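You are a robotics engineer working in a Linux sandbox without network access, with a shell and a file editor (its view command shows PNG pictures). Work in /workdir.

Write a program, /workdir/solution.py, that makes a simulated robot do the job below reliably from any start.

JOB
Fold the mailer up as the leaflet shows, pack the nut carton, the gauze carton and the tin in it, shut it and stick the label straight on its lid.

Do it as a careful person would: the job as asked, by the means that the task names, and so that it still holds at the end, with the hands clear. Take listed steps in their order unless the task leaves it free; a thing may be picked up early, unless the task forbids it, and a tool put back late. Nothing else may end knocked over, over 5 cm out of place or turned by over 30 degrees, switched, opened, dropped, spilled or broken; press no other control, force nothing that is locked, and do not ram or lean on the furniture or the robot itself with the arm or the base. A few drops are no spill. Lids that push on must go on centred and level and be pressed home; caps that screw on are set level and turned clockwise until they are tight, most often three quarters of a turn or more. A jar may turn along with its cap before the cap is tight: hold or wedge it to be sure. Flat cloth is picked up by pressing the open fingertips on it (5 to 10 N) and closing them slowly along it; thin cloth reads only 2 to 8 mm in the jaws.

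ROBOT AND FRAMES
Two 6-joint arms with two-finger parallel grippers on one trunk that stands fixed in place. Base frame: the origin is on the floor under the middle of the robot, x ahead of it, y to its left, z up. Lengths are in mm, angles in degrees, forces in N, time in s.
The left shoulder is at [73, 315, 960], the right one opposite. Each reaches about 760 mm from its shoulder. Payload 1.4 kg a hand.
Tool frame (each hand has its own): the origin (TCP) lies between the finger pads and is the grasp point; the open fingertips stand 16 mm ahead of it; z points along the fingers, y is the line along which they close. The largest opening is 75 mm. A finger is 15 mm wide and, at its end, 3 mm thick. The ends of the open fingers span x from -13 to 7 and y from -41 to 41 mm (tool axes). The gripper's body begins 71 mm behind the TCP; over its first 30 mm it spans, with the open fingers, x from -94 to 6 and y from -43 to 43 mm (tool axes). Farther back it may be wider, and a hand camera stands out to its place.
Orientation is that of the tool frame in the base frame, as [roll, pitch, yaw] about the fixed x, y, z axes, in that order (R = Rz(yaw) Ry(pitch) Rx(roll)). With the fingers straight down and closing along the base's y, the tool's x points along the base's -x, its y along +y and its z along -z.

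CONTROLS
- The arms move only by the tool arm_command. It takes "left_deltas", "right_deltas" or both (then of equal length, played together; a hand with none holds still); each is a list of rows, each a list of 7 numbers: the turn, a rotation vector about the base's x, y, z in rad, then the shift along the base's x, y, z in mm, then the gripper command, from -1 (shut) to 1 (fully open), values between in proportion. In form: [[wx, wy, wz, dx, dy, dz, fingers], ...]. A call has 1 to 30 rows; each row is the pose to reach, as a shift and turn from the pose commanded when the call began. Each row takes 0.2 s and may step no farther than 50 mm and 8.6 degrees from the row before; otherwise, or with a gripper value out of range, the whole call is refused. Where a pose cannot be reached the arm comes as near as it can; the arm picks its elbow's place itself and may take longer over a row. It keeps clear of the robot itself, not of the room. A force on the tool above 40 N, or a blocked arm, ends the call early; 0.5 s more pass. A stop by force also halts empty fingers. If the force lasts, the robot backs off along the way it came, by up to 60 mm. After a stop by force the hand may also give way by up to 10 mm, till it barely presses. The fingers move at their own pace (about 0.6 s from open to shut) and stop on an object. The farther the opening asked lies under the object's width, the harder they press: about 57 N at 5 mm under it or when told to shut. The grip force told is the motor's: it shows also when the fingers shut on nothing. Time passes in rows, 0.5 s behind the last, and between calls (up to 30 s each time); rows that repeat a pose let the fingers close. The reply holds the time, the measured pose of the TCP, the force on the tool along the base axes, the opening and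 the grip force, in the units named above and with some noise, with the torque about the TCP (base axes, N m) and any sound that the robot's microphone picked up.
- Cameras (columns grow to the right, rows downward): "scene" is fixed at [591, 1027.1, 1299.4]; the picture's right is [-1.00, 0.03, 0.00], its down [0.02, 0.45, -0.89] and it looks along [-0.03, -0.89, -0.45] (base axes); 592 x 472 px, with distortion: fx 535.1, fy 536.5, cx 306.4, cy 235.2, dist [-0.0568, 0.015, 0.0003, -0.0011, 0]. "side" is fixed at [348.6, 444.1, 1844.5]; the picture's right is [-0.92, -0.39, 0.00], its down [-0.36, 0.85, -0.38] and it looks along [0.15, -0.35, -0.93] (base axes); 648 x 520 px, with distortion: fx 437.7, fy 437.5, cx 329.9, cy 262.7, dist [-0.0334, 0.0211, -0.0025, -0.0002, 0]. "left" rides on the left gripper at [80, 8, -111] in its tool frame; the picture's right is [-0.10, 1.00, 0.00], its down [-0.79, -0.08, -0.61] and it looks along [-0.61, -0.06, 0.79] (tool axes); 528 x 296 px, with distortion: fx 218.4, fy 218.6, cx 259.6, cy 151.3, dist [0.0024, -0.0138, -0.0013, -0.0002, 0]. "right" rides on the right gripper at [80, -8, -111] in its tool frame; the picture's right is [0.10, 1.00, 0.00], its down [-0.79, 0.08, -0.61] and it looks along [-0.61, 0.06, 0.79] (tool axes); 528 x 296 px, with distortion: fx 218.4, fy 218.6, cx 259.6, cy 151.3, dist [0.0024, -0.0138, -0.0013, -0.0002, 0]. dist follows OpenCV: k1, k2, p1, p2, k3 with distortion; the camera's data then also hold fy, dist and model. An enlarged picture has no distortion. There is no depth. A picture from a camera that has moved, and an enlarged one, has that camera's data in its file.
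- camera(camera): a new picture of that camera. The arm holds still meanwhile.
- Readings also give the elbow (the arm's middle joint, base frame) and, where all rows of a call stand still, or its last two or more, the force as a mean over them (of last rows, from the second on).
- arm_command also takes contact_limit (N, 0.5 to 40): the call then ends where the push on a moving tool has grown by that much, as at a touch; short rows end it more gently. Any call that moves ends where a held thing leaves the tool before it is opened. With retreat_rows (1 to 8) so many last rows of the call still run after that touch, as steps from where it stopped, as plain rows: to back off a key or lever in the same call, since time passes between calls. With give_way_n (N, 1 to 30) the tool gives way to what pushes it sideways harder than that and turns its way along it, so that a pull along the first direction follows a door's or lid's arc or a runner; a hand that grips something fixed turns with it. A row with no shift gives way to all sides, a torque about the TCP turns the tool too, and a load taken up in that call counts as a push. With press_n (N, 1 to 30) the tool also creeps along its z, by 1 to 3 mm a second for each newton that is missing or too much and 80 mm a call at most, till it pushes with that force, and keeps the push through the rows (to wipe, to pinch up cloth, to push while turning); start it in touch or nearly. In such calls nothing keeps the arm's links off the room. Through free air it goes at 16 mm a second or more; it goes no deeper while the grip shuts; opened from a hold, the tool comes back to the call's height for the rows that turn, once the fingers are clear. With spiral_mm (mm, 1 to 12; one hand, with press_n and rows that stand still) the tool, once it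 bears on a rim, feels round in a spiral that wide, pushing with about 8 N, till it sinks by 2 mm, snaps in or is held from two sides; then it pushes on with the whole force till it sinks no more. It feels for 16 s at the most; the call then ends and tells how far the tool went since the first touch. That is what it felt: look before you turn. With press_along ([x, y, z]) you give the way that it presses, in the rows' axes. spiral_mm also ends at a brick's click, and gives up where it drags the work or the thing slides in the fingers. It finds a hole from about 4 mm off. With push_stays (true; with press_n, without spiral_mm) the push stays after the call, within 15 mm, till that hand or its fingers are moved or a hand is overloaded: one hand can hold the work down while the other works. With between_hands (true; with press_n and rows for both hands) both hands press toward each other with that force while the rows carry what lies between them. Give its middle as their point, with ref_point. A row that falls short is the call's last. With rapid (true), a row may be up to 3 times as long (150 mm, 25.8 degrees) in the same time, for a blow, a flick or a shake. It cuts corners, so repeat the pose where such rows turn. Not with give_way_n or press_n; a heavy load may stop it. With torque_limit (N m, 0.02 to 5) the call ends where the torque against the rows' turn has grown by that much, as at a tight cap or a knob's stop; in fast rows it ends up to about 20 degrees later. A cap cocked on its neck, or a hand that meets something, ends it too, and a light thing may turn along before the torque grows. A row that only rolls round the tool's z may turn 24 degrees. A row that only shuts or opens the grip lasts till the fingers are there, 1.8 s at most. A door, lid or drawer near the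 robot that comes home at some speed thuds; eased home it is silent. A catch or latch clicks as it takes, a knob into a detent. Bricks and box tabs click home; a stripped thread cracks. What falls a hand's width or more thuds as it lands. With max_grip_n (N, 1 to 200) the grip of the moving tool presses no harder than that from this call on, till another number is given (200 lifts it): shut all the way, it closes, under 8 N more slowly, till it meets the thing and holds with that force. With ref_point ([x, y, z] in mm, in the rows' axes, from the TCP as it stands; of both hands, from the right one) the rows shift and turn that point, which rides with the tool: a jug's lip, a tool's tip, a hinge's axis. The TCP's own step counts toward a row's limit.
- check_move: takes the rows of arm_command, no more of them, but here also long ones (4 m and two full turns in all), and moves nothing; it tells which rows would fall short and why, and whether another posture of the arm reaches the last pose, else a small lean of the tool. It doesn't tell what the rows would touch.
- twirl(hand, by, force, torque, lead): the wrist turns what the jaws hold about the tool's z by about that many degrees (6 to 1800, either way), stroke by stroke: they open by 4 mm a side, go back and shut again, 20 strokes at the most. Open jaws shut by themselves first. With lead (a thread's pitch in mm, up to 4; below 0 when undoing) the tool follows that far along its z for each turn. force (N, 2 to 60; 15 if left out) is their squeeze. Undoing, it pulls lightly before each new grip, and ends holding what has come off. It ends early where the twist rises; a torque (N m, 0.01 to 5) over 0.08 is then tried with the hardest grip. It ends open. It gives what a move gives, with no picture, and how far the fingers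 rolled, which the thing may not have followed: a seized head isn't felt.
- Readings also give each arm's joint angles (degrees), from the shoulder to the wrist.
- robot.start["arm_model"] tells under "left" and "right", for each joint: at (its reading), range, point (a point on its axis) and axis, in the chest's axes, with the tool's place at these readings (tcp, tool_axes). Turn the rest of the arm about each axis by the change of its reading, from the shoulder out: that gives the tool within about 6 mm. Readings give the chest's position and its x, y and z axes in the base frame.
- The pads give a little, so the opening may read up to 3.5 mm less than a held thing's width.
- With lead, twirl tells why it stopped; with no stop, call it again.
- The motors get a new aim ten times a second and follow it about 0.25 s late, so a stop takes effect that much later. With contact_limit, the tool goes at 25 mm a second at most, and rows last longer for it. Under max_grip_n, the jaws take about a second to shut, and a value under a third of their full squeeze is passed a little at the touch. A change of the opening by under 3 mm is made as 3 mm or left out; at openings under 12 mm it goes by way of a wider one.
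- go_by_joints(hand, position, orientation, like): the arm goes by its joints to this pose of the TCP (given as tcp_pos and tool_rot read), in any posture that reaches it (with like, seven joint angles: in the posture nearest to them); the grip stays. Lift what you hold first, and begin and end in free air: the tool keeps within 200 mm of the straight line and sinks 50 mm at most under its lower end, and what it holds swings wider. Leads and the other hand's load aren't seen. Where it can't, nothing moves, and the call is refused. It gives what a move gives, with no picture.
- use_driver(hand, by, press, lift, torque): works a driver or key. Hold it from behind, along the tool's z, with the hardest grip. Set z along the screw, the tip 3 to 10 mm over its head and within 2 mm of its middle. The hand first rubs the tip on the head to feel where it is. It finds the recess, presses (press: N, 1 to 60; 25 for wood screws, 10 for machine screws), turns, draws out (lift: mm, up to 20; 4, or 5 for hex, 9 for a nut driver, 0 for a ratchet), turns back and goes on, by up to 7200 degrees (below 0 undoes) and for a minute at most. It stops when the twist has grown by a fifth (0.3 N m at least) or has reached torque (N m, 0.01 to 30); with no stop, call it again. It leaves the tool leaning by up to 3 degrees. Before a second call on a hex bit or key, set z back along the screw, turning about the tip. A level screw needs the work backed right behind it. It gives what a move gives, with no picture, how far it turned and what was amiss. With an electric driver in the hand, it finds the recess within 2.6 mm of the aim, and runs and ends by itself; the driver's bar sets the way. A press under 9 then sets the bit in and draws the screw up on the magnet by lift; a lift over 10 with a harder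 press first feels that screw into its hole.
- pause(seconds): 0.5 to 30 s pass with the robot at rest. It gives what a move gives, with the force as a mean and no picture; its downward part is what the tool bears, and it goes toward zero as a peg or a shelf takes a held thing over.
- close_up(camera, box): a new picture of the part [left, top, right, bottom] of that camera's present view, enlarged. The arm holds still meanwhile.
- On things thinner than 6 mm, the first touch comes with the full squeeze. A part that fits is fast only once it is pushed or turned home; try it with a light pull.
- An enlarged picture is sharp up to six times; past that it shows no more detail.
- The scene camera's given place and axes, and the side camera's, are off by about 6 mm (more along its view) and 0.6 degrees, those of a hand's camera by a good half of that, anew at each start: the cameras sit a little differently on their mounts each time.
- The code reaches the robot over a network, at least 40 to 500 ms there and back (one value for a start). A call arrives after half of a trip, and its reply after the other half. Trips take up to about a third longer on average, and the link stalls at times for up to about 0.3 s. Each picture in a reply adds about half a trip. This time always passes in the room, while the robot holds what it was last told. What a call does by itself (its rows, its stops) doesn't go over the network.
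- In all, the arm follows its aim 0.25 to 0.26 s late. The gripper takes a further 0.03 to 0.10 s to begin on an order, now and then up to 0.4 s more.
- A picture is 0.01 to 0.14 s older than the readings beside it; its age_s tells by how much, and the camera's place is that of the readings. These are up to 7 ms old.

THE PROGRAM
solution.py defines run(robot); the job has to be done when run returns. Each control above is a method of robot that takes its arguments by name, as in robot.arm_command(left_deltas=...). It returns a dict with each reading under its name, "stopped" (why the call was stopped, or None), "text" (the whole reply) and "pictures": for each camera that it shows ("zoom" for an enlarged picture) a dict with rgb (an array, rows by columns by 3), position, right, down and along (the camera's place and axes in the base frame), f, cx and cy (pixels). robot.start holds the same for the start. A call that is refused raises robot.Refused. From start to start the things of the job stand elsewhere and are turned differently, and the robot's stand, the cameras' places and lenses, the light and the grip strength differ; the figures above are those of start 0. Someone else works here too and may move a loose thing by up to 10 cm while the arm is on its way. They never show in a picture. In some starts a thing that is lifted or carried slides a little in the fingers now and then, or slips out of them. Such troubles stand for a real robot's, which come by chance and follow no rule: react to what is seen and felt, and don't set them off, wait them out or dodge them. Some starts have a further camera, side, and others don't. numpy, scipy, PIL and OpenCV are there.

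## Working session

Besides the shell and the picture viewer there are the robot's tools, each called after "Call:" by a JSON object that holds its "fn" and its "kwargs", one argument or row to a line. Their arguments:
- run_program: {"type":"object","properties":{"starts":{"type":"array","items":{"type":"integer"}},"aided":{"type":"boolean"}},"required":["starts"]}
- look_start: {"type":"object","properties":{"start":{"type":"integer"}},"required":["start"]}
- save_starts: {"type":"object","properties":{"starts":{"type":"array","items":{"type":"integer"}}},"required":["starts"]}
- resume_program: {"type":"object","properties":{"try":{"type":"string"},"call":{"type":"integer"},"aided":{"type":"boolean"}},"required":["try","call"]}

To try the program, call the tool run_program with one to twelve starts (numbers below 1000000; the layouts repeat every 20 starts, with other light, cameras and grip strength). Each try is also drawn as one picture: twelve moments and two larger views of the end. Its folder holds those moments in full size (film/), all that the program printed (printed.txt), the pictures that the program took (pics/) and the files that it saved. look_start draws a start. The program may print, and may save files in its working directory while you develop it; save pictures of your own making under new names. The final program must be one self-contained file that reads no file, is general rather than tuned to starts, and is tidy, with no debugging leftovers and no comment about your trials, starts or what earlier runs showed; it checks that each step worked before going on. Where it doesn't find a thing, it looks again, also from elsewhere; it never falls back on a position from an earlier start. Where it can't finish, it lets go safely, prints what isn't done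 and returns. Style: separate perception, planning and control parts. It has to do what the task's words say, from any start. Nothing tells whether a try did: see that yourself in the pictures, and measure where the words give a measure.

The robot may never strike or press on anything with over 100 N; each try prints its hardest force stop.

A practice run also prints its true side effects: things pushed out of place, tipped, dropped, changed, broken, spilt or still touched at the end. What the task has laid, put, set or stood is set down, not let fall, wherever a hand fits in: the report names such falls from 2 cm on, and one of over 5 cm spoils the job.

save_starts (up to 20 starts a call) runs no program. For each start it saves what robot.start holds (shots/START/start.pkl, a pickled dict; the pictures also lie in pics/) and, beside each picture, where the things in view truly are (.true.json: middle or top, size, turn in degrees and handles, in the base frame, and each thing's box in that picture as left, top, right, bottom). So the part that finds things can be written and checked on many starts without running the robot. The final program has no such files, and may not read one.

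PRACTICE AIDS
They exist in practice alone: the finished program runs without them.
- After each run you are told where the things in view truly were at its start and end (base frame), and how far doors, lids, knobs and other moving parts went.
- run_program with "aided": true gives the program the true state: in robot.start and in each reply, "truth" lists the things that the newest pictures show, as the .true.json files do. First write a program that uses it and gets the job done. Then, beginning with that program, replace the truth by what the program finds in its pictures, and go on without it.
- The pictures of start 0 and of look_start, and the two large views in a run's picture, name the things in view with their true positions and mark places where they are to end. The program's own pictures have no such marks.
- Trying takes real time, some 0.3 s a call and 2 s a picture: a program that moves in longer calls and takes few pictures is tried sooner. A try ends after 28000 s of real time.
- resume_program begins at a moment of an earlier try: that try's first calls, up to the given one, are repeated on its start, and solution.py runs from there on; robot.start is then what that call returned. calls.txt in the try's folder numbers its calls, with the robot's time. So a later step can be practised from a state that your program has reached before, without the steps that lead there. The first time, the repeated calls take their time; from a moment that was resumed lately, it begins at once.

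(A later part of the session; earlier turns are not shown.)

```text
truly, at the start (base frame, mm): mailer middle [467.0, -21.0, 741.0], turned -86.0 degrees; nut carton middle [589.0, 272.0, 758.0], turned 78.0 degrees; mailer inside top [471.0, -20.0, 743.0], turned -86.0 degrees; gauze carton middle [516.0, 288.0, 758.0], turned 78.0 degrees; tin middle [440.0, 304.0, 758.0], turned 78.0 degrees; label middle [479.0, -454.0, 815.0], turned -62.0 degrees; mailer front wall middle [379.0, -28.0, 741.0], turned to 0.0 degrees (shut 90.0, open 0.0); mailer right front ear middle [388.0, -136.0, 741.0], turned to -0.0 degrees (shut 90.0, open 0.0); mailer left front ear middle [371.0, 81.0, 741.0], turned to -0.0 degrees (shut 90.0, open 0.0); mailer right outer wall middle [477.0, -144.0, 741.0], turned to -0.0 degrees (shut 90.0, open 0.0); mailer left outer wall middle [458.0, 103.0, 741.0], turned to -0.0 degrees (shut 90.0, open 0.0); mailer right wall top middle [480.0, -183.0, 741.0], turned to 0.0 degrees (shut 90.0, open 0.0); mailer left wall top middle [455.0, 142.0, 741.0], turned to 0.0 degrees (shut 90.0, open 0.0); mailer right inner wall middle [483.0, -221.0, 741.0], turned to 0.0 degrees (shut 90.0, open 0.0); mailer back wall middle [557.0, -14.0, 741.0], turned to -0.0 degrees (shut 90.0, open 0.0); mailer left inner wall middle [452.0, 180.0, 741.0], turned to 0.0 degrees (shut 90.0, open 0.0)
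truly, at the end (base frame, mm): mailer middle [396.0, 7.0, 741.0], turned -79.0 degrees; nut carton middle [389.0, 39.0, 751.0], turned 11.0 degrees; mailer inside top [400.0, 8.0, 743.0], turned -79.0 degrees; gauze carton middle [428.0, -12.0, 751.0], turned 101.0 degrees; tin middle [382.0, -22.0, 751.0], turned 92.0 degrees; label middle [403.0, -10.0, 812.0], turned -78.0 degrees; mailer lid middle [396.0, 7.0, 810.0], turned to 91.5 degrees (shut 90.0, open 0.0); mailer left wall top middle [380.0, 91.0, 813.0], turned to 81.3 degrees (shut 90.0, open 0.0); mailer left lid wing middle [383.0, 84.0, 784.0], turned to 89.2 degrees (shut 90.0, open 0.0); mailer front wall middle [342.0, -3.0, 777.0], turned to 89.3 degrees (shut 90.0, open 0.0); mailer tuck flap middle [345.0, -2.0, 776.0], turned to 88.2 degrees (shut 90.0, open 0.0); mailer right wall top middle [412.0, -76.0, 812.0], turned to 91.5 degrees (shut 90.0, open 0.0); mailer left inner wall middle [380.0, 87.0, 779.0], turned to 98.0 degrees (shut 90.0, open 0.0); mailer left front ear middle [350.0, 85.0, 776.0], turned to 89.5 degrees (shut 90.0, open 0.0); mailer left outer wall middle [379.0, 94.0, 777.0], turned to 89.7 degrees (shut 90.0, open 0.0); mailer back wall middle [448.0, 17.0, 777.0], turned to 91.0 degrees (shut 90.0, open 0.0)
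truly, parts that move: mailer front wall turns from 90 (shut) to 0 (open) degrees: 0 at the start, 0 to 145.5 on the way, 89.3 at the end; mailer right front ear turns from 90 (shut) to 0 (open) degrees: -0 at the start, -24.7 to 147.6 on the way, 89.5 at the end; mailer left front ear turns from 90 (shut) to 0 (open) degrees: -0 at the start, -24.7 to 153 on the way, 89.5 at the end; mailer right outer wall turns from 90 (shut) to 0 (open) degrees: -0 at the start, -0 to 90.3 on the way, 89.6 at the end; mailer left outer wall turns from 90 (shut) to 0 (open) degrees: -0 at the start, -0 to 90.4 on the way, 89.7 at the end; mailer right wall top turns from 90 (shut) to 0 (open) degrees: 0 at the start, -2.5 to 98.6 on the way, 91.5 at the end; mailer left wall top turns from 90 (shut) to 0 (open) degrees: 0 at the start, -1.3 to 99.3 on the way, 81.3 at the end; mailer right inner wall turns from 90 (shut) to 0 (open) degrees: 0 at the start, -3.7 to 100.2 on the way, 88 at the end

start 130: the program ran to its end; ended at 1751 s after 730 calls; force stops 0; side effects: none; picture: runs/095_start130/film.png
truly, at the start (base frame, mm): mailer middle [449.0, 13.0, 741.0], turned -106.0 degrees; nut carton middle [471.0, 382.0, 758.0], turned 101.0 degrees; mailer inside top [453.0, 12.0, 743.0], turned -106.0 degrees; gauze carton middle [398.0, 367.0, 758.0], turned 101.0 degrees; tin middle [321.0, 352.0, 758.0], turned 101.0 degrees; label middle [483.0, -355.0, 815.0], turned -129.0 degrees; label feeder middle [514.0, -380.0, 777.0], turned -129.0 degrees; mailer right inner wall middle [392.0, -180.0, 741.0], turned to 0.0 degrees (shut 90.0, open 0.0); order parts board middle [398.0, 367.0, 745.0], turned 101.0 degrees; mailer right wall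 top middle [403.0, -143.0, 741.0], turned to 0.0 degrees (shut 90.0, open 0.0); mailer right outer wall middle [414.0, -106.0, 741.0], turned to -0.0 degrees (shut 90.0, open 0.0); mailer right front ear middle [333.0, -66.0, 741.0], turned to -0.0 degrees (shut 90.0, open 0.0); mailer right back ear middle [502.0, -116.0, 741.0], turned to 0.0 degrees (shut 90.0, open 0.0)
truly, at the end (base frame, mm): mailer middle [390.0, 2.0, 741.0], turned -82.0 degrees; nut carton middle [388.0, 33.0, 751.0], turned 8.0 degrees; mailer inside top [394.0, 3.0, 743.0], turned -82.0 degrees; gauze carton middle [423.0, -21.0, 751.0], turned 100.0 degrees; tin middle [377.0, -29.0, 751.0], turned 80.0 degrees; label middle [394.0, -16.0, 813.0], turned -84.0 degrees; mailer lid middle [391.0, 2.0, 810.0], turned to 91.5 degrees (shut 90.0, open 0.0); mailer left wall top middle [378.0, 87.0, 813.0], turned to 80.3 degrees (shut 90.0, open 0.0); mailer left lid wing middle [381.0, 79.0, 784.0], turned to 89.2 degrees (shut 90.0, open 0.0); mailer left inner wall middle [379.0, 83.0, 779.0], turned to 99.0 degrees (shut 90.0, open 0.0); mailer left outer wall middle [378.0, 90.0, 777.0], turned to 89.7 degrees (shut 90.0, open 0.0); mailer left front ear middle [348.0, 82.0, 776.0], turned to 89.5 degrees (shut 90.0, open 0.0); mailer left back ear middle [408.0, 91.0, 775.0], turned to 89.5 degrees (shut 90.0, open 0.0); mailer right wall top middle [402.0, -82.0, 813.0], turned to 87.1 degrees (shut 90.0, open 0.0); mailer tuck flap middle [339.0, -5.0, 776.0], turned to 88.2 degrees (shut 90.0, open 0.0); mailer front wall middle [336.0, -5.0, 777.0], turned to 89.3 degrees (shut 90.0, open 0.0)
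truly, parts that move: mailer right inner wall turns from 90 (shut) to 0 (open) degrees: 0 at the start, -3.2 to 105.5 on the way, 92.3 at the end; mailer right wall top turns from 90 (shut) to 0 (open) degrees: 0 at the start, -1.8 to 98.2 on the way, 87.1 at the end; mailer right outer wall turns from 90 (shut) to 0 (open) degrees: -0 at the start, -0 to 90.4 on the way, 89.6 at the end; mailer right front ear turns from 90 (shut) to 0 (open) degrees: -0 at the start, -22.3 to 141.5 on the way, 89.5 at the end; mailer right back ear turns from 90 (shut) to 0 (open) degrees: 0 at the start, -4.8 to 159.5 on the way, 89.5 at the end; mailer front wall turns from 90 (shut) to 0 (open) degrees: 0 at the start, 0 to 144.7 on the way, 89.3 at the end; mailer left front ear turns from 90 (shut) to 0 (open) degrees: -0 at the start, -22.3 to 156.2 on the way, 89.5 at the end; mailer left inner wall turns from 90 (shut) to 0 (open) degrees: 0 at the start, -3.8 to 109.6 on the way, 99 at the end

start 131: the program ran to its end; ended at 2027 s after 753 calls; force stops 0; side effects: none; picture: runs/095_start131/film.png
truly, at the start (base frame, mm): mailer middle [411.0, -93.0, 741.0], turned -149.0 degrees; nut carton middle [540.0, 218.0, 758.0], turned 43.0 degrees; mailer inside top [413.0, -96.0, 743.0], turned -149.0 degrees; gauze carton middle [489.0, 272.0, 758.0], turned 43.0 degrees; tin middle [436.0, 330.0, 758.0], turned 43.0 degrees; label middle [358.0, -480.0, 815.0], turned -117.0 degrees; mailer right outer wall middle [305.0, -157.0, 741.0], turned to -0.0 degrees (shut 90.0, open 0.0); mailer right front ear middle [272.0, -73.0, 741.0], turned to -0.0 degrees (shut 90.0, open 0.0); mailer right wall top middle [272.0, -177.0, 741.0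], turned to 0.0 degrees (shut 90.0, open 0.0); mailer right inner wall middle [239.0, -196.0, 741.0], turned to 0.0 degrees (shut 90.0, open 0.0); mailer right back ear middle [363.0, -224.0, 741.0], turned to 0.0 degrees (shut 90.0, open 0.0); mailer front wall middle [365.0, -16.0, 741.0], turned to 0.0 degrees (shut 90.0, open 0.0); mailer back wall middle [457.0, -169.0, 741.0], turned to -0.0 degrees (shut 90.0, open 0.0); mailer right lid wing middle [414.0, -298.0, 741.0], turned to 0.0 degrees (shut 90.0, open 0.0); mailer left front ear middle [459.0, 39.0, 741.0], turned to -0.0 degrees (shut 90.0, open 0.0); mailer lid middle [503.0, -245.0, 741.0], turned to -0.0 degrees (shut 90.0, open 0.0)
truly, at the end (base frame, mm): mailer middle [416.0, 11.0, 741.0], turned -76.0 degrees; nut carton middle [407.0, 43.0, 751.0], turned 14.0 degrees; mailer inside top [419.0, 12.0, 743.0], turned -76.0 degrees; gauze carton middle [451.0, -7.0, 751.0], turned 105.0 degrees; tin middle [404.0, -19.0, 751.0], turned 58.0 degrees; label middle [425.0, 3.0, 812.0], turned -74.0 degrees; mailer left wall top middle [395.0, 94.0, 813.0], turned to 85.4 degrees (shut 90.0, open 0.0); mailer lid middle [416.0, 11.0, 810.0], turned to 91.5 degrees (shut 90.0, open 0.0); mailer left lid wing middle [398.0, 87.0, 784.0], turned to 89.2 degrees (shut 90.0, open 0.0); mailer left inner wall middle [395.0, 90.0, 778.0], turned to 94.0 degrees (shut 90.0, open 0.0); mailer left outer wall middle [394.0, 97.0, 777.0], turned to 89.6 degrees (shut 90.0, open 0.0); mailer left back ear middle [423.0, 101.0, 775.0], turned to 89.5 degrees (shut 90.0, open 0.0); mailer left front ear middle [365.0, 86.0, 776.0], turned to 89.5 degrees (shut 90.0, open 0.0); mailer back wall middle [467.0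, 25.0, 777.0], turned to 91.1 degrees (shut 90.0, open 0.0); mailer right wall top middle [437.0, -71.0, 813.0], turned to 81.6 degrees (shut 90.0, open 0.0); mailer tuck flap middle [366.0, -1.0, 776.0], turned to 88.2 degrees (shut 90.0, open 0.0)
truly, parts that move: mailer right outer wall turns from 90 (shut) to 0 (open) degrees: -0 at the start, -0 to 90.3 on the way, 89.7 at the end; mailer right front ear turns from 90 (shut) to 0 (open) degrees: -0 at the start, -18 to 145.2 on the way, 89.5 at the end; mailer right wall top turns from 90 (shut) to 0 (open) degrees: 0 at the start, -2.9 to 98.1 on the way, 81.6 at the end; mailer right inner wall turns from 90 (shut) to 0 (open) degrees: 0 at the start, -4.3 to 108.8 on the way, 97.7 at the end; mailer right back ear turns from 90 (shut) to 0 (open) degrees: 0 at the start, -4.8 to 143.5 on the way, 89.5 at the end; mailer front wall turns from 90 (shut) to 0 (open) degrees: 0 at the start, 0 to 143.1 on the way, 89.3 at the end; mailer back wall turns from 90 (shut) to 0 (open) degrees: -0 at the start, -0 to 91.1 on the way, 91.1 at the end; mailer right lid wing turns from 90 (shut) to 0 (open) degrees: 0 at the start, 0 to 146 on the way, 89.2 at the end
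```

View /workdir/runs/095_start126/film.png

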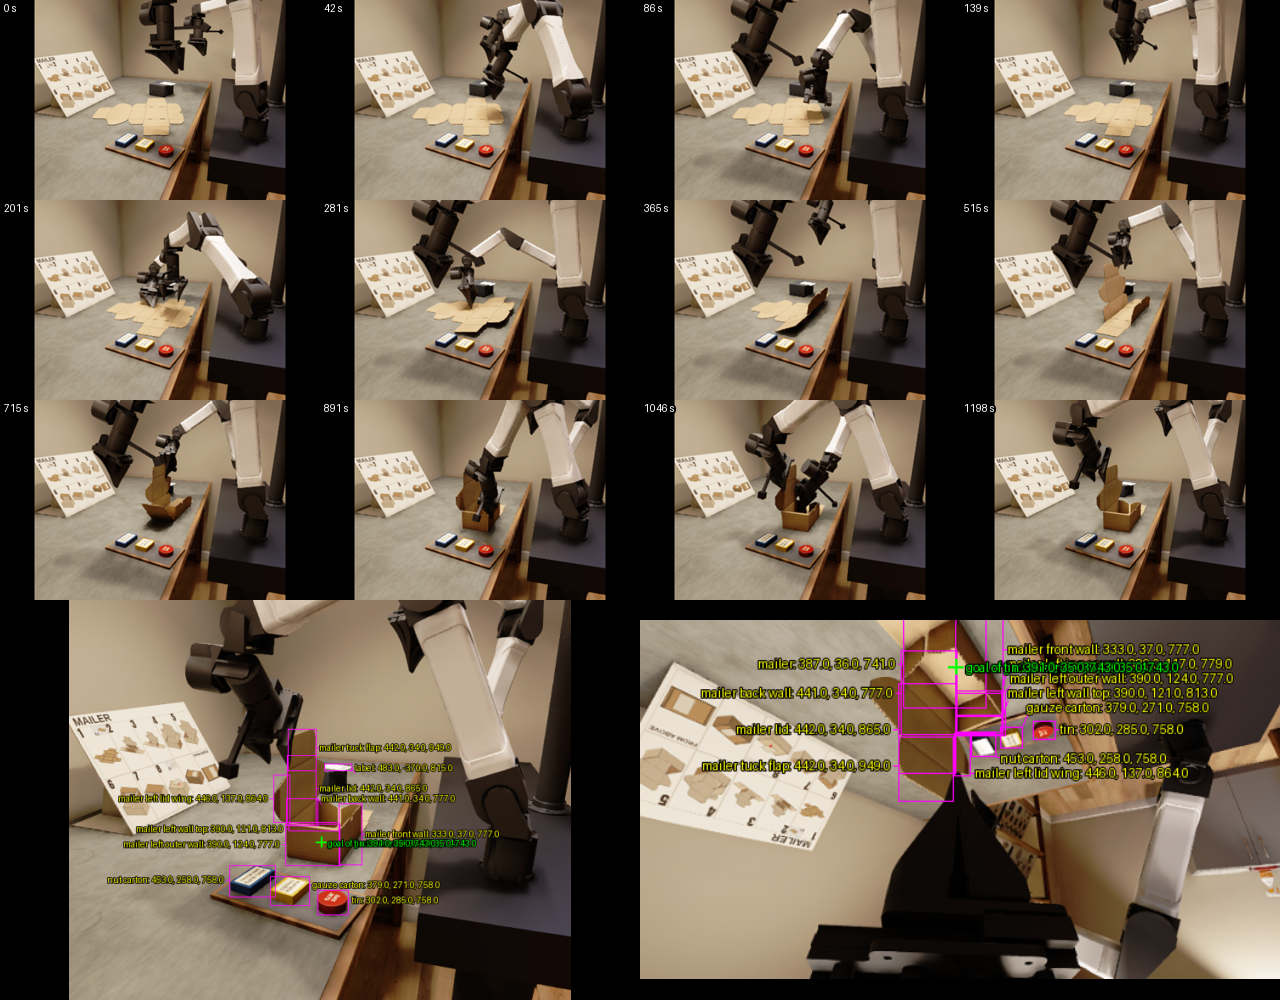

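View /workdir/runs/095_start131/film.png

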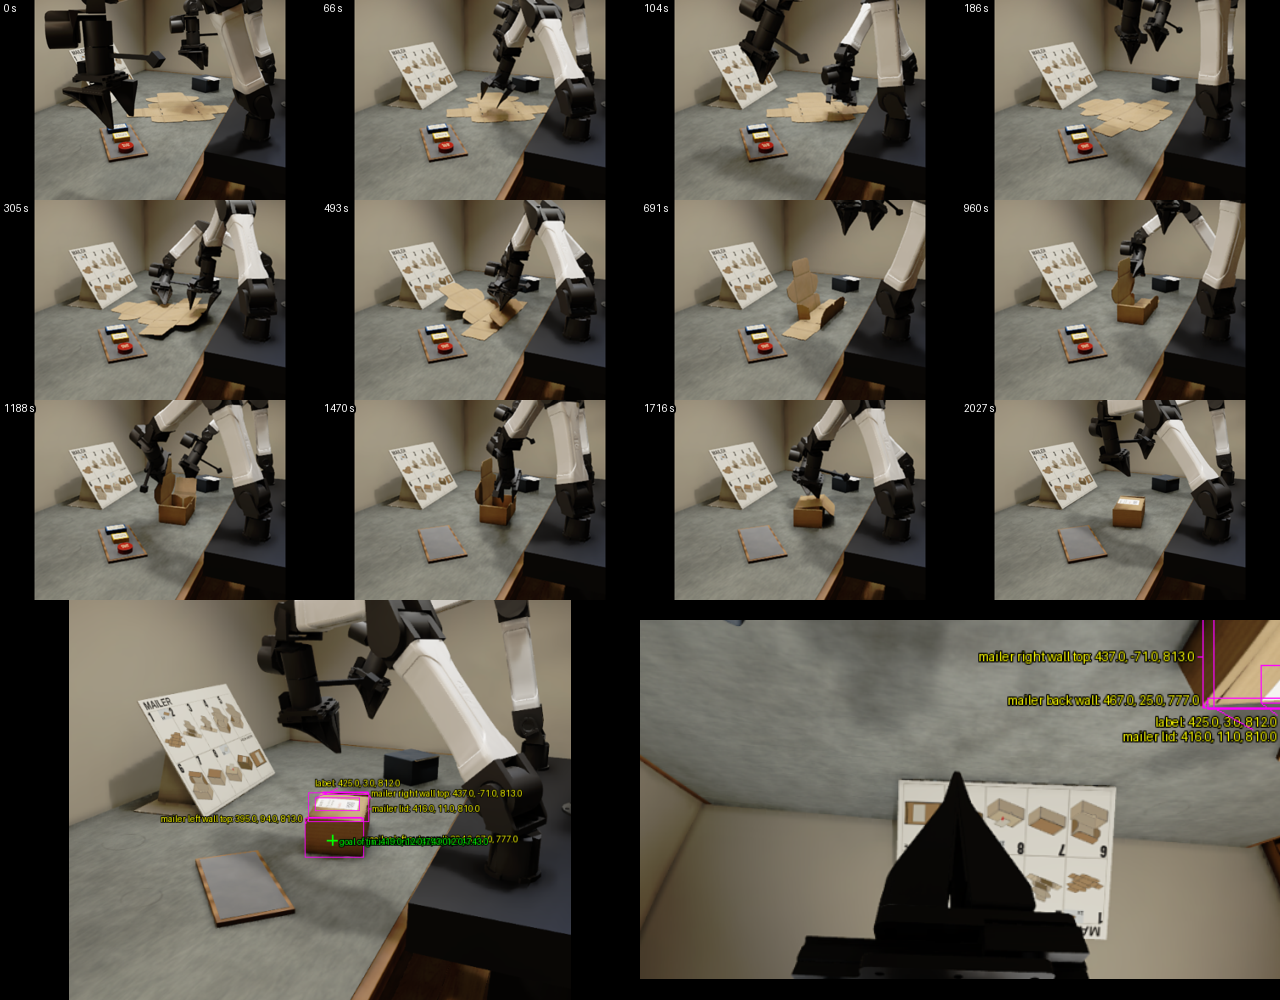

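```bash
cd /workdir; cp solution.py tools/final_095.py; ls runs/095_start126 runs/095_start126/film | head -40; ls runs/095_start126/pics | tail -60 | tr '\n' ' '; tail -n 190 runs/095_start126/calls.txt | cut -c1-60 | awk '{printf "%s ", $1":"$2":"substr($4,1,3)}'; tail -3 runs/095_start126/calls.txt | cut -c1-300
```

```text
runs/095_start126:
calls.txt
film
film.png
pics
printed.txt
solution.py

runs/095_start126/film:
00_0s.png
01_42s.png
02_86s.png
03_139s.png
04_201s.png
05_281s.png
06_365s.png
07_515s.png
08_715s.png
09_891s.png
10_1046s.png
11_1198s.png
362_zoom.json 362_zoom.png 363_zoom.json 363_zoom.png 364_zoom.json 364_zoom.png 373_zoom.json 373_zoom.png 374_zoom.json 374_zoom.png 375_zoom.json 375_zoom.png 382_zoom.json 382_zoom.png 383_zoom.json 383_zoom.png 384_zoom.json 384_zoom.png 397_zoom.json 397_zoom.png 398_zoom.json 398_zoom.png 399_zoom.json 399_zoom.png 400_zoom.json 400_zoom.png 403_left.json 403_left.png 406_left.json 406_left.png 413_zoom.json 413_zoom.png 414_zoom.json 414_zoom.png 415_zoom.json 415_zoom.png 435_zoom.json 435_zoom.png 436_zoom.json 436_zoom.png 437_zoom.json 437_zoom.png 457_zoom.json 457_zoom.png 458_zoom.json 458_zoom.png 459_zoom.json 459_zoom.png 479_zoom.json 479_zoom.png 480_zoom.json 480_zoom.png 481_zoom.json 481_zoom.png 501_zoom.json 501_zoom.png 502_zoom.json 502_zoom.png 503_zoom.json 503_zoom.png 264:706.0:cam 265:707.2:arm 266:708.2:arm 267:710.8:arm 268:714.7:arm 269:718.8:arm 270:718.9:clo 271:719.2:clo 272:719.4:clo 273:723.5:arm 274:730.3:arm 275:736.9:arm 276:740.2:arm 277:743.1:arm 278:744.5:arm 279:745.7:arm 280:747.8:arm 281:749.2:arm 282:751.3:pau 283:754.0:arm 284:755.5:arm 285:756.5:arm 286:758.0:arm 287:760.9:arm 288:764.3:arm 289:764.5:clo 290:764.7:clo 291:764.9:clo 292:767.3:arm 293:768.8:arm 294:771.0:arm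 295:774.9:arm 296:776.0:arm 297:776.1:clo 298:776.4:clo 299:776.6:clo 300:776.8:clo 301:783.1:arm 302:786.4:arm 303:786.5:cam 304:789.1:arm 305:789.2:cam 306:790.4:arm 307:791.4:arm 308:792.5:arm 309:793.5:arm 310:796.1:arm 311:798.1:arm 312:802.4:arm 313:804.5:arm 314:808.0:arm 315:808.1:clo 316:808.3:clo 317:808.6:clo 318:819.1:arm 319:821.0:arm 320:827.7:arm 321:831.5:arm 322:842.2:pau 323:846.5:arm 324:852.4:arm 325:852.5:clo 326:852.8:clo 327:853.0:clo 328:857.4:arm 329:864.1:arm 330:866.4:arm 331:877.0:pau 332:881.1:arm 333:885.0:arm 334:885.2:clo 335:885.4:clo 336:885.6:clo 337:891.2:arm 338:894.7:arm 339:898.8:arm 340:900.0:arm 341:906.7:pau 342:911.8:arm 343:913.1:arm 344:914.5:arm 345:916.8:arm 346:920.1:arm 347:923.8:arm 348:923.9:clo 349:924.2:clo 350:924.4:clo 351:924.6:clo 352:932.5:arm 353:936.6:arm 354:936.7:cam 355:939.3:arm 356:939.4:cam 357:940.5:arm 358:941.6:arm 359:942.7:arm 360:945.2:arm 361:947.3:arm 362:950.6:arm 363:950.7:clo 364:950.9:clo 365:951.2:clo 366:957.4:arm 367:962.1:arm 368:964.8:arm 369:966.1:arm 370:967.5:arm 371:969.7:pau 372:972.3:arm 373:975.2:arm 374:978.5:arm 375:982.1:arm 376:986.2:arm 377:990.6:arm 378:995.5:arm 379:998.4:arm 380:999.4:arm 381:1000.9:arm 382:1003.7:arm 383:1007.0:arm 384:1007.2:clo 385:1007.4:clo 386:1007.6:clo 387:1015.8:arm 388:1022.6:arm 389:1024.8:arm 390:1026.1:arm 391:1027.5:arm 392:1029.7:pau 393:1032.3:arm 394:1035.2:arm 395:1038.5:arm 396:1042.1:arm 397:1046.2:arm 398:1050.6:arm 399:1055.5:arm 400:1058.3:arm 401:1059.4:arm 402:1060.9:arm 403:1063.7:arm 404:1067.2:arm 405:1067.4:clo 406:1067.6:clo 407:1067.9:clo 408:1075.9:arm 409:1082.2:arm 410:1084.5:arm 411:1085.7:arm 412:1087.0:arm 413:1089.1:pau 414:1091.8:arm 415:1094.7:arm 416:1097.9:arm 417:1101.6:arm 418:1105.6:arm 419:1110.1:arm 420:1115.0:arm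 421:1117.8:arm 422:1118.9:arm 423:1120.3:arm 424:1123.2:arm 425:1126.7:arm 426:1126.8:clo 427:1127.1:clo 428:1127.3:clo 429:1134.9:arm 430:1141.2:arm 431:1143.4:arm 432:1144.7:arm 433:1146.2:arm 434:1148.3:pau 435:1151.1:arm 436:1153.9:arm 437:1157.2:arm 438:1160.8:arm 439:1164.9:arm 440:1169.4:arm 441:1174.2:arm 442:1177.1:arm 443:1178.2:arm 444:1179.6:arm 445:1182.6:arm 446:1185.9:arm 447:1186.0:clo 448:1186.2:clo 449:1186.5:clo 450:1192.7:arm 451:1194.6:arm 452:1196.9:arm 453:1197.9:arm 451 1194.6 s arm_command
452 1196.9 s arm_command
453 1197.9 s arm_command
```

```bash
cd /workdir && python3 - <<'EOF'
import cv2,numpy as np
d='runs/095_start126/pics/'
ims=[]
for n in (373,374,375,382,383,384,413,414,415,435,436,437,501,502,503):
    i=cv2.imread(f'{d}{n}_zoom.png');k=min(500/i.shape[1],340/i.shape[0]);i=cv2.resize(i,None,fx=k,fy=k,interpolation=cv2.INTER_AREA)
    o=np.zeros((340,500,3),np.uint8);o[:i.shape[0],:i.shape[1]]=i[:340,:500];cv2.putText(o,str(n),(3,16),0,.6,(0,255,255),2);ims.append(o)
cv2.imwrite('/tmp/m.jpg',np.vstack([np.hstack(ims[i:i+3]) for i in range(0,15,3)]))
EOF
```

```text
(no output)
```

View /tmp/m.jpg

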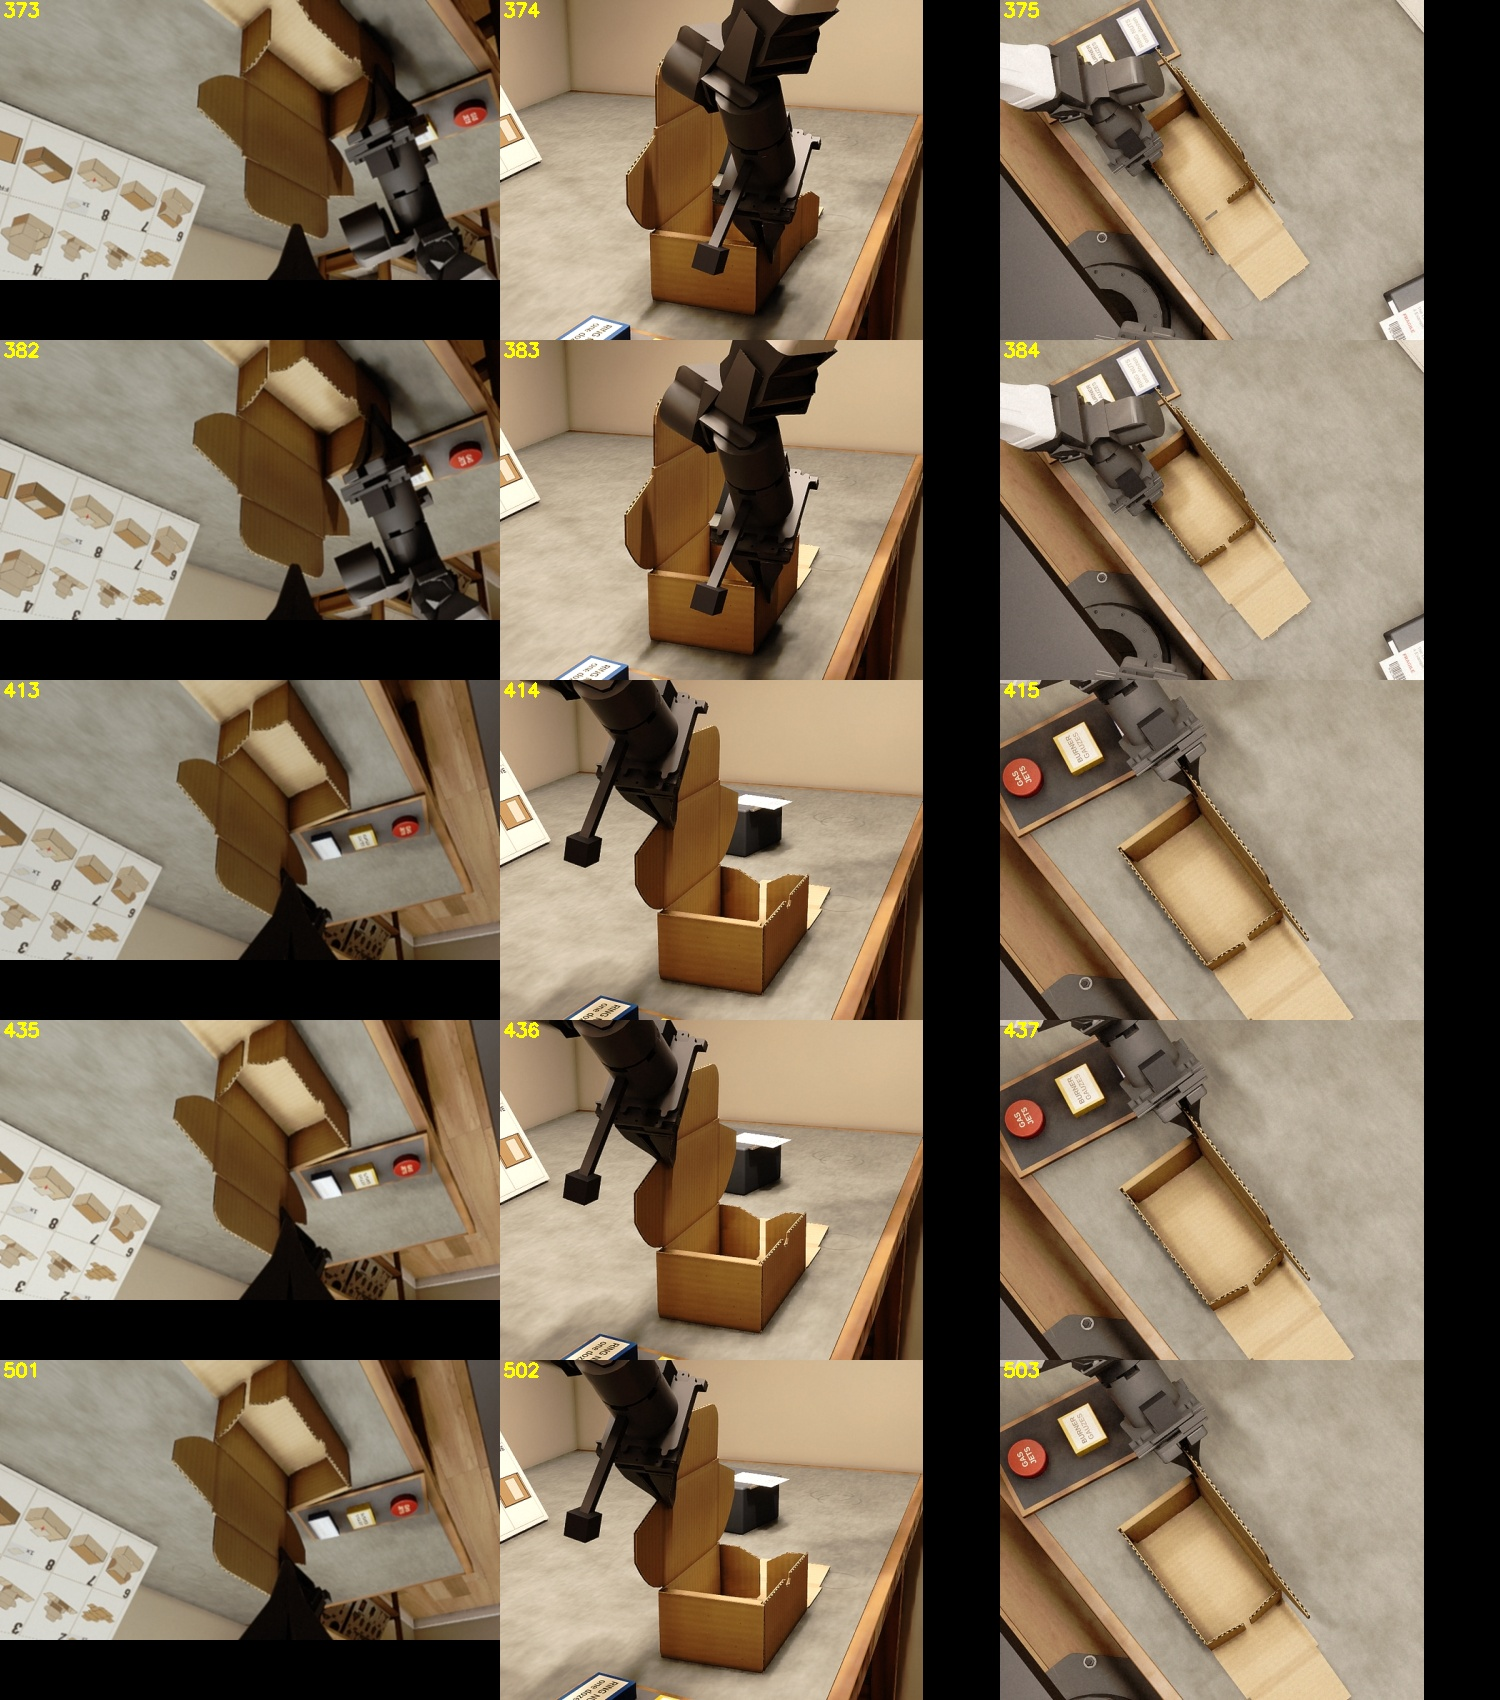

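```bash
cd /workdir && sed -n '/^def raising/,/^def pressing/p' src/plan.py; sed -n '/^def behind/,/^def leaving/p' src/plan.py; cat > solution.py <<'EOF'
def run(robot):
    import numpy as np
    for c in ('side','scene','right'):
        r=robot.camera(camera=c)
        if c=='side':
            print([(t['name'][7:],t.get('now'),t['centre']) for t in r.get('truth',[]) if 'right' in t['name'] or t['name']=='mailer'])
    robot.close_up(camera='side',box=[230,180,430,380])
    print({k:v for k,v in robot.start.items() if k.startswith('right')})
EOF
```

```text
def raising(world, tag):
    """While the mailer is rolled away from it, one finger's pad gets far under a side flap, and raises it as the mailer
    comes down."""
    k, G, name = ACROSS[tag], world.ground[:3, :3], 'outer' + tag
    now, panel = world.folds[name], 'inner' + tag
    lift = max(0, 37 - now) * 145 / (233 + resting_edge(world.folds, 'RL'[k > 0]))
    angles = [*np.linspace(now, 88, int((88 - now) / 11) + 2), 70, 52]

    def stage(i, R):
        folds = {name: angles[i], 'roll': -k * lift * max(0, 1 - i / 4)}
        F, outside = world.panels(**folds)[panel], np.sign(k * G[:, 0] @ R[:, 1])
        pose, gap = behind(F, panel, (k * 233, -10), (-k, 0), 46, R, outside), max(30, 66 - 9 * i)
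        if pose is None or -F[:3, 2] @ R[:, 2] > 0.6:
            return []
        force = np.interp(i, (0, 1, 3, 5), (0, 2, 2.2, 1)) * (i < len(angles) - 2)
        goal = Goal(pose @ frame(p=(0, -outside * gap / 2, 0)), gap, force * F[:3, 2], folds, (name, 'top' + tag, panel))
        off = [Goal(frame(p=F[:3, :3] @ (k * out, 0, -9)) @ goal.pose, gap + 8, folds=folds, touch=goal.touch) for out in (0, 66)]
        return off[::-1] * (i == 0) + [goal] + off * (i == len(angles) - 1)
    turns = fan(facing(G @ (-k, .45, -1), G @ (1, 0, -k)), range(-24, 25, 6), range(-24, 25, 6), (0,), (1, .5, 0))
    return turns, [partial(stage, i) for i in range(len(angles))]


def rolling(world, tag):
    """One finger rolls the inner wall of a raised side flap over and down; if it has been rolled before, the other finger
    first rights the outer wall. The last goals have the double wall between the fingers, the palm on its ridge, and
    the hand clear of it."""
    k, G, inward = ACROSS[tag], world.ground, (-ACROSS[tag], 0)
    outer, _, inner = creases = [name + tag for name in ('outer', 'top', 'inner')]
    touch, shut = (*creases, 'front_ear' + tag, 'back_ear' + tag), dict.fromkeys(creases, 90)
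    now = min(world.folds[outer], 85)
    begun = [now, *(np.clip(world.folds[name], 0, 70) for name in creases[1:])]

    def righting(angle, R):
        frames, outside = world.panels(**{outer: angle}), np.sign(k * G[:3, 0] @ R[:, 1])
        pose = behind(frames[outer], outer, (k * 159, -10), inward, 14, R, outside)
        if pose is None or apply(inverse(frames[inner]) @ pose, TIP - (0, outside * 54, 0))[2] > 18:
            return []
        goal = Goal(pose @ frame(p=(0, -outside * 27, 0)), 54, (angle > now) * frames[outer][:3, 2], {outer: angle}, touch)
        off = [Goal(goal.pose @ frame(p=(0, 4 * outside, -back)), 54, touch=touch) for back in (60, 0)]
        return [goal] if angle > now else off + [goal]

    def turning_over(total, R):
        folds = {name: np.clip(total - 90 * i - sum(begun[i + 1:]), begun[i], 90) for i, name in enumerate(creases)}
        F, across = world.panels(**folds)[inner], k * G[:3, 0] @ R[:, 1]
        depth = np.interp(total, (135, 195), (36, 25))
        pose = behind(F, inner, (k * 233, -10), inward, depth, R, -np.sign(across))
        if pose is None or (total > 215 and abs(across) < 0.99):
            return []
        gap = np.clip(99 - k * apply(inverse(G) @ pose, TIP)[0], 0, 75) if total > 100 else 0
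        force = np.interp(total, (90, 120, 150), (1, 4.5, 2)) * (total > sum(begun))
        goal = Goal(pose @ frame(p=(0, np.sign(across) * gap / 2, 0)), gap, force * F[:3, 2], folds, touch)
        return [goal] if force else leaving(goal, F, inward, depth, 20)[::-1] + [goal]

    def straddling(R):
        seated = placed(R, apply(G, (k * 84.8, -33, 75)), PALM)
        height = apply(seated, foremost(R, -UP))[2] - TABLE
        if abs(G[:3, 0] @ R[:, 1]) < 0.99 or R[2, 0] > -0.4:
            return []
        return [Goal(pose, gap, folds=shut, touch=touch, snug=snug) for pose, gap, snug in
                ((frame(p=max(4, 24 - height) * UP) @ seated, 34, 4), (seated, 9, 8), (seated @ frame(p=-100 * UP), 34, 0))]
    turns = fan(facing(G[:3, :3] @ (0, .6, -1), G[:3, 0]), range(-54, 55, 9), range(-24, 25, 6), (0,), (.2, .5, 0))
    if sum(world.folds[name] for name in creases) > 255:
        return turns, lambda R: straddling(R)[-1:] + straddling(R)
    rise = np.linspace(now, 90, int((90 - now) / 13) + 2).tolist()
    stages = [partial(righting, a) if sum(begun[1:]) > 50 else partial(turning_over, sum([a] + begun[1:])) for a in rise]
    stages += [partial(turning_over, total) for total in np.linspace(105, 250, 11) if total > 95 + sum(begun[1:])]
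    return turns, stages + [straddling]


def holding(world, hand, spots, force, states):
    """The shut fingertips press a flat panel on the table, at one of these spots (cost, x, y), while the mailer goes
    through these states."""
    inward, rocked = world.ground[:3, 0] * SIDE[hand], world.panels()['base']
    turns = fan(facing(0.3 * inward - UP, world.ground[:3, 1]), range(-45, 46, 15), range(-36, 37, 12), (-45, 0, 45, 90),
                (.5, .5, .01))

    def path(R, spot):
        p, part = apply(world.ground, (*spot, CARD)), foremost(R, -UP)
        above = p + max(0, apply(rocked, (*spot, 0))[2] - TABLE) * UP
        goals = [Goal(placed(R, above - 30 * R[:, 2], part), 0), Goal(placed(R, above + 6 * UP, part), 0),
                 Goal(placed(R, p - UP, part), 0, folds=states[0])]
        return goals + [Goal(placed(R, p, part), 0, -force * UP, folds) for folds in states]
    return [(cost + more + max(0, R[:, 0] @ inward), R, spot) for cost, R in turns for more, *spot in spots], path


# For each item: its place in the mailer, the way there, where the fingers hold it, and how far askew they may.
BERTHS = {'gauze carton': (27, 29), 'tin': (29, -17), 'nut carton': (-32, 3)}
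WAYS_IN = {'gauze carton': ((23, 24), (24, 25)), 'tin': ((-20, -14), (21, -22)), 'nut carton': ((-28, 3), (-30, 3))}
HELD_AHEAD = {'gauze carton': -11, 'tin': 1, 'nut carton': -6}
MOST_SKEW = {'gauze carton': 8, 'tin': 0, 'nut carton': 32}


def within_walls(world, pose):
    return all(np.abs(apply(inverse(world.ground), pose[:3, 3]))[:2] < (78, 50))


def packing(world, name, pose):
    """The fingers take an item, which stands in this pose, by its sides, lower it into the mailer where there is room
    and bring it to its berth just above the floor. At the end of their reach they come and go on a slant, and may take
    a carton as far askew as its berth allows."""
    width, ahead, spots = ITEMS[name][0], HELD_AHEAD[name], (*WAYS_IN[name], BERTHS[name])
    first, slack = (90, 14) if within_walls(world, pose) else (48, 22)
    above = vec(-np.interp(pose[0, 3], (520, 570), (0, 25)), 0, first)

    def path(lean, more, turn, skew):
        held = width + 0.42 * abs(skew)
        take = pose @ frame(rot(UP, turn)) @ reaching_in(lean + more, flat_frame(0, ahead, skew, 0))
        entry, via, end = (world.ground @ reaching_in(lean, flat_frame(x, y + ahead, skew / 2, CARD)) for x, y in spots)
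        goals = [(take, off, min(75, held + slack)) for off in (above, 20 * UP, 0 * UP)] + [(take, above, held)]
        goals += [(entry, up * UP, held) for up in (90, 24, 6)] + [(via, 6 * UP, held), (end, 0 * UP, held + 6)]
        return [Goal(frame(p=off) @ P, gap, snug=6) for P, off, gap in goals]
    lean = np.interp(np.mean(spots, 0)[1] + ahead, (-18, -3, 5, 17), (26, 34, 38, 40))
    turns = range(0, 360, 15) if name == 'tin' else (0, 180)
    skews = range(-MOST_SKEW[name], MOST_SKEW[name] + 1, 8)
    return [(abs(off) / 4 + abs(more) / 3 + abs(skew) / 4, lean + off, more, turn, skew)
            for off, more, turn, skew in product((-2, 0, 2), (-12, -6, 0, 7, 14), turns, skews)], path


def reaching_in(lean, spot):
    """The pose, just over a spot on a floor, of fingers that close along its x and lean towards its front."""
    R = aim(rot((1, 0, 0), lean) @ -UP, (0, -1, 0))
    return spot @ placed(R, 3.5 * UP, foremost(R, -UP))


def pressing(world, hand, x, y, z, gap, force, lean, states=({},)):
def behind(F, panel, edge, inward, depth, R, finger=0):
    """The tool pose in which the shut fingers (or the one on this side), reaching this far past an edge, just touch the
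    panel's outer face; None if they stand too steeply to it."""
    slant = np.arcsin(max(0, -F[:3, 2] @ R[:, 2]))
    for share in (1, .75, .5) if slant < np.radians(48) else ():
        pose = placed(R, apply(F, (*(edge + share * depth * np.cos(slant) * unit(inward)), 0)), foremost(R, F[:3, 2]))
        local = apply(inverse(F) @ pose, FINGER_POINTS[FINGER_POINTS[:, 1] * finger >= 0])
        pose[:3, 3] -= local[off_outline(panel, local) <= 0, 2].max(initial=0) * F[:3, 2]
        if above_table(pose) is pose:
            return pose


def above_table(pose):
    short = TABLE + 2.5 - apply(pose, foremost(pose[:3, :3], -UP))[2]
    return frame(p=short * UP) @ pose if short > 0 else pose


def leaving(goal, F, inward, depth, room):
```

Call:
{"fn": "resume_program", "kwargs": {
  "try": "095_start126",
  "call": 366,
  "aided": true
}}

```text
start 126: the program ran to its end; ended at 958 s after 4 calls; force stops 0; side effects: parcel lid is still touched; parcel flap is still touched; picture: runs/096_start126/film.png
truly, at the start (base frame, mm): mailer middle [453.0, -60.0, 741.0], turned -71.0 degrees; nut carton middle [453.0, 258.0, 758.0], turned 80.0 degrees; mailer inside top [456.0, -59.0, 743.0], turned -71.0 degrees; gauze carton middle [379.0, 271.0, 758.0], turned 80.0 degrees; tin middle [302.0, 285.0, 758.0], turned 80.0 degrees; label middle [483.0, -370.0, 815.0], turned -104.0 degrees; mailer left inner wall middle [388.0, 130.0, 741.0], turned to 0.0 degrees (shut 90.0, open 0.0); mailer left wall top middle [400.0, 94.0, 741.0], turned to 0.0 degrees (shut 90.0, open 0.0); order parts board middle [379.0, 271.0, 745.0], turned 80.0 degrees; mailer left front ear middle [334.0, 15.0, 741.0], turned to -0.0 degrees (shut 90.0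, open 0.0); mailer left outer wall middle [413.0, 57.0, 741.0], turned to -0.0 degrees (shut 90.0, open 0.0); label feeder middle [523.0, -380.0, 777.0], turned -104.0 degrees; mailer left back ear middle [501.0, 71.0, 741.0], turned to 0.0 degrees (shut 90.0, open 0.0); mailer front wall middle [368.0, -89.0, 741.0], turned to 0.0 degrees (shut 90.0, open 0.0); mailer right front ear middle [404.0, -192.0, 741.0], turned to -0.0 degrees (shut 90.0, open 0.0); mailer left lid wing middle [587.0, 94.0, 741.0], turned to 0.0 degrees (shut 90.0, open 0.0)
truly, at the end (base frame, mm): mailer middle [391.0, 34.0, 741.0], turned -92.0 degrees; nut carton middle [453.0, 258.0, 758.0], turned 80.0 degrees; mailer inside top [395.0, 33.0, 743.0], turned -92.0 degrees; gauze carton middle [379.0, 271.0, 758.0], turned 80.0 degrees; tin middle [302.0, 285.0, 758.0], turned 80.0 degrees; label middle [483.0, -370.0, 815.0], turned -104.0 degrees; mailer left lid wing middle [448.0, 135.0, 864.0], turned to 0.0 degrees (shut 90.0, open 0.0); mailer right front ear middle [358.0, -51.0, 776.0], turned to 87.0 degrees (shut 90.0, open 0.0); mailer lid middle [444.0, 32.0, 865.0], turned to 1.5 degrees (shut 90.0, open 0.0); mailer tuck flap middle [442.0, 32.0, 949.0], turned to 0.3 degrees (shut 90.0, open 0.0); mailer left wall top middle [394.0, 119.0, 813.0], turned to 80.5 degrees (shut 90.0, open 0.0); mailer right lid wing middle [440.0, -72.0, 864.0], turned to 1.0 degrees (shut 90.0, open 0.0); mailer front wall middle [337.0, 35.0, 777.0], turned to 89.6 degrees (shut 90.0, open 0.0); mailer right back ear middle [418.0, -52.0, 776.0], turned to 91.4 degrees (shut 90.0, open 0.0); mailer right outer wall middle [387.0, -90.0, 742.0], turned to 0.3 degrees (shut 90.0,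 open 0.0); mailer left back ear middle [424.0, 118.0, 776.0], turned to 89.5 degrees (shut 90.0, open 0.0)
truly, parts that move: mailer left inner wall turns from 90 (shut) to 0 (open) degrees: 0 at the start, -1.3 to 110.6 on the way, 98.8 at the end; mailer left wall top turns from 90 (shut) to 0 (open) degrees: 0 at the start, -0.2 to 99.2 on the way, 80.5 at the end; mailer left front ear turns from 90 (shut) to 0 (open) degrees: -0 at the start, -23.5 to 146.5 on the way, 89.5 at the end; mailer left outer wall turns from 90 (shut) to 0 (open) degrees: -0 at the start, -0 to 90.2 on the way, 89.7 at the end; mailer left back ear turns from 90 (shut) to 0 (open) degrees: 0 at the start, -1.3 to 147.1 on the way, 89.5 at the end; mailer front wall turns from 90 (shut) to 0 (open) degrees: 0 at the start, -0.1 to 145.1 on the way, 89.6 at the end; mailer right front ear turns from 90 (shut) to 0 (open) degrees: -0 at the start, -23.5 to 146.1 on the way, 87 at the end; mailer left lid wing turns from 90 (shut) to 0 (open) degrees: 0 at the start, 0 to 0 on the way, 0 at the end
[('', None, [391.0, 34.0, 741.0]), ('right front ear', 87.0, [358.0, -51.0, 776.0]), ('right lid wing', 1.0, [440.0, -72.0, 864.0]), ('right back ear', 91.4, [418.0, -52.0, 776.0]), ('right outer wall', 0.3, [387.0, -90.0, 742.0])]
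{'right_tcp_pos': [328.3, -47.4, 850.4], 'right_tool_rot': [-179.3, 36.2, 178.9], 'right_ft_force': [0.2, -0.1, 1.5], 'right_torque': [-0.03, 0.08, 0.03], 'right_finger_gap': 33.9, 'right_finger_force': 0.1, 'right_joint angles': [51.2, 14.6, 0.0, 122.0, 19.8, 118.3, 46.5], 'right_elbow': [114.1, -231.9, 1215.1], "right joints allow a turn about the tool's z of": [70.0, -170.0]}
```

```bash
cd /workdir && sed -n '/^def likeness/,/^def fold_choices/p;/^def track_mailer/,/^def [a-z_]*(.*):$/p' src/see.py | sed -n '1,6p;40,200p'; cat > /tmp/x.py <<'EOF'
@guarded
def run(robot): fresh(robot).go(last='build_right_side')
EOF
./mk.sh < /tmp/x.py; cat tools/reg.py
```

```text
def likeness(world, views, folds=None, panels=PANELS, slack=0.5):
    """For each panel, how well its cut edges show within this many mm of the model's, and over how many samples. Once
    the box stands, the lid's edges count only away from it, where they cannot be taken for the walls'."""
    frames, total = world.panels(**(folds or {})), np.zeros((len(PANELS), 2))
    which = np.array([name in panels for name in PANELS])[EDGE_PANEL]
    of_lid = np.isin(list(PANELS), carried_by('lid'))[EDGE_PANEL[which]] & ('back' in world.locked)
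    def search(name):
        states, panels = fold_choices(world, name)

        def merit(state):
            surprise = min(abs(state.get(name, world.folds[name]) - folds[name]) for folds in (expected, former))
            cost = 3 * bool(state) + min(surprise, 40) / (8 if name in unsure else 3)
            return likeness(world, views, state, panels, 1.5)[0].sum() - cost
        for crease, angle in max([{}] + states, key=merit).items():
            world.expect(crease, angle)

    def refine(place, folds):
        fit(place, folds, 4)
        for searched in unsure, ():
            score, samples = likeness(world, views)
            poor = [name for name, bad in zip(PANELS, score < 0.33 * samples - 1) if bad]
            poor += ['lid'] * int(score.sum() < GOOD_FIT * samples.sum())
            for name in SEARCH_ORDER:
                if name not in world.locked and (name in searched or set(poor) & {name, *TELLTALES.get(name, ())}):
                    search(name)
            fit(world.ground, world.folds, 1.5)
        score, samples = likeness(world, views).sum(1)
        return score, score / max(samples, 100), world.x, world.cov
    results = [refine(world.ground, expected)]
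    rocked = [dict(former, back=a, tilt=a) for a in (12, 25) if former['back'] < 45]
    for folds in [former, expected] + rocked:
        if max(result[1] for result in results) < GOOD_FIT:
            world.x, world.cov = prior
            results.append(refine(find_place(world, [world.adopt(view) for view in views], folds), folds))
    _, share, world.x, world.cov = max(results, key=lambda result: result[0])
    if share < GOOD_FIT / 2:
        world.x, world.cov = prior
    return share


def mosaic(views, level):
"""tracker regression: python3 tools/reg.py LIBNAME run-glob [lo hi]"""
import sys,glob,importlib,os,pickle,time
os.environ['OMP_NUM_THREADS']='1';os.environ['OPENBLAS_NUM_THREADS']='1'
sys.path[:0]=['/workdir','/tmp']
L=importlib.import_module(sys.argv[1]);np=L.np
def one(run):
    out=[];n=0;lo,hi=map(int,sys.argv[3:5]) if len(sys.argv)>3 else (0,99)
    log=open(run+'/log.txt').read().split('\n');locks={};cur={};side='L'
    for l in log:
        if l.startswith('== build_right'): cur['tilt']=(0,.5);side='R'
        if l.startswith('palm 2'): cur.update({k+side:(a,.5) for k,a in L.SIDE_WALL.items()})
        if l.startswith('== pack'): cur.update(front=(89,2),back=(89,2))
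        if l.startswith('dipped'): cur.update(wingL=(90,1),wingR=(90,1))
        if l.startswith('== stick'): cur.update(tuck=(90,1))
        if l.startswith('look'): locks[l.split()[0]]=dict(cur)
    fits=[]
    for d in L.load(run+'/views.pkl'):
        if not d['tag'].startswith('look') or not lo<=int(d['tag'][4:])<=hi or d['tag'] not in locks: continue
        w,vs=L.reload(d);w.locked=locks[d['tag']];s=L.track_mailer(w,vs,d['former']);f=w.folds;fits.append(s)
        e=[f'{L.abbr(k)}={f[k]:.0f}/{a:.0f}' for k,a in d['fresh'].items() if abs(f[k]-a)>(16 if k[:3] in('top','inn') else 6)]
        if e or s<.45: out.append(f"{d['tag']}({s:.2f}) "+' '.join(e))
    return f"{run[5:]} n={len(fits)} mean {np.mean(fits):.2f} "+' | '.join(out)
if __name__=='__main__':
    from multiprocessing import Pool
    with Pool() as p:
        for r in p.imap(one,sorted(glob.glob('runs/'+sys.argv[2]))): sys.stdout.write(r+'\n')
```

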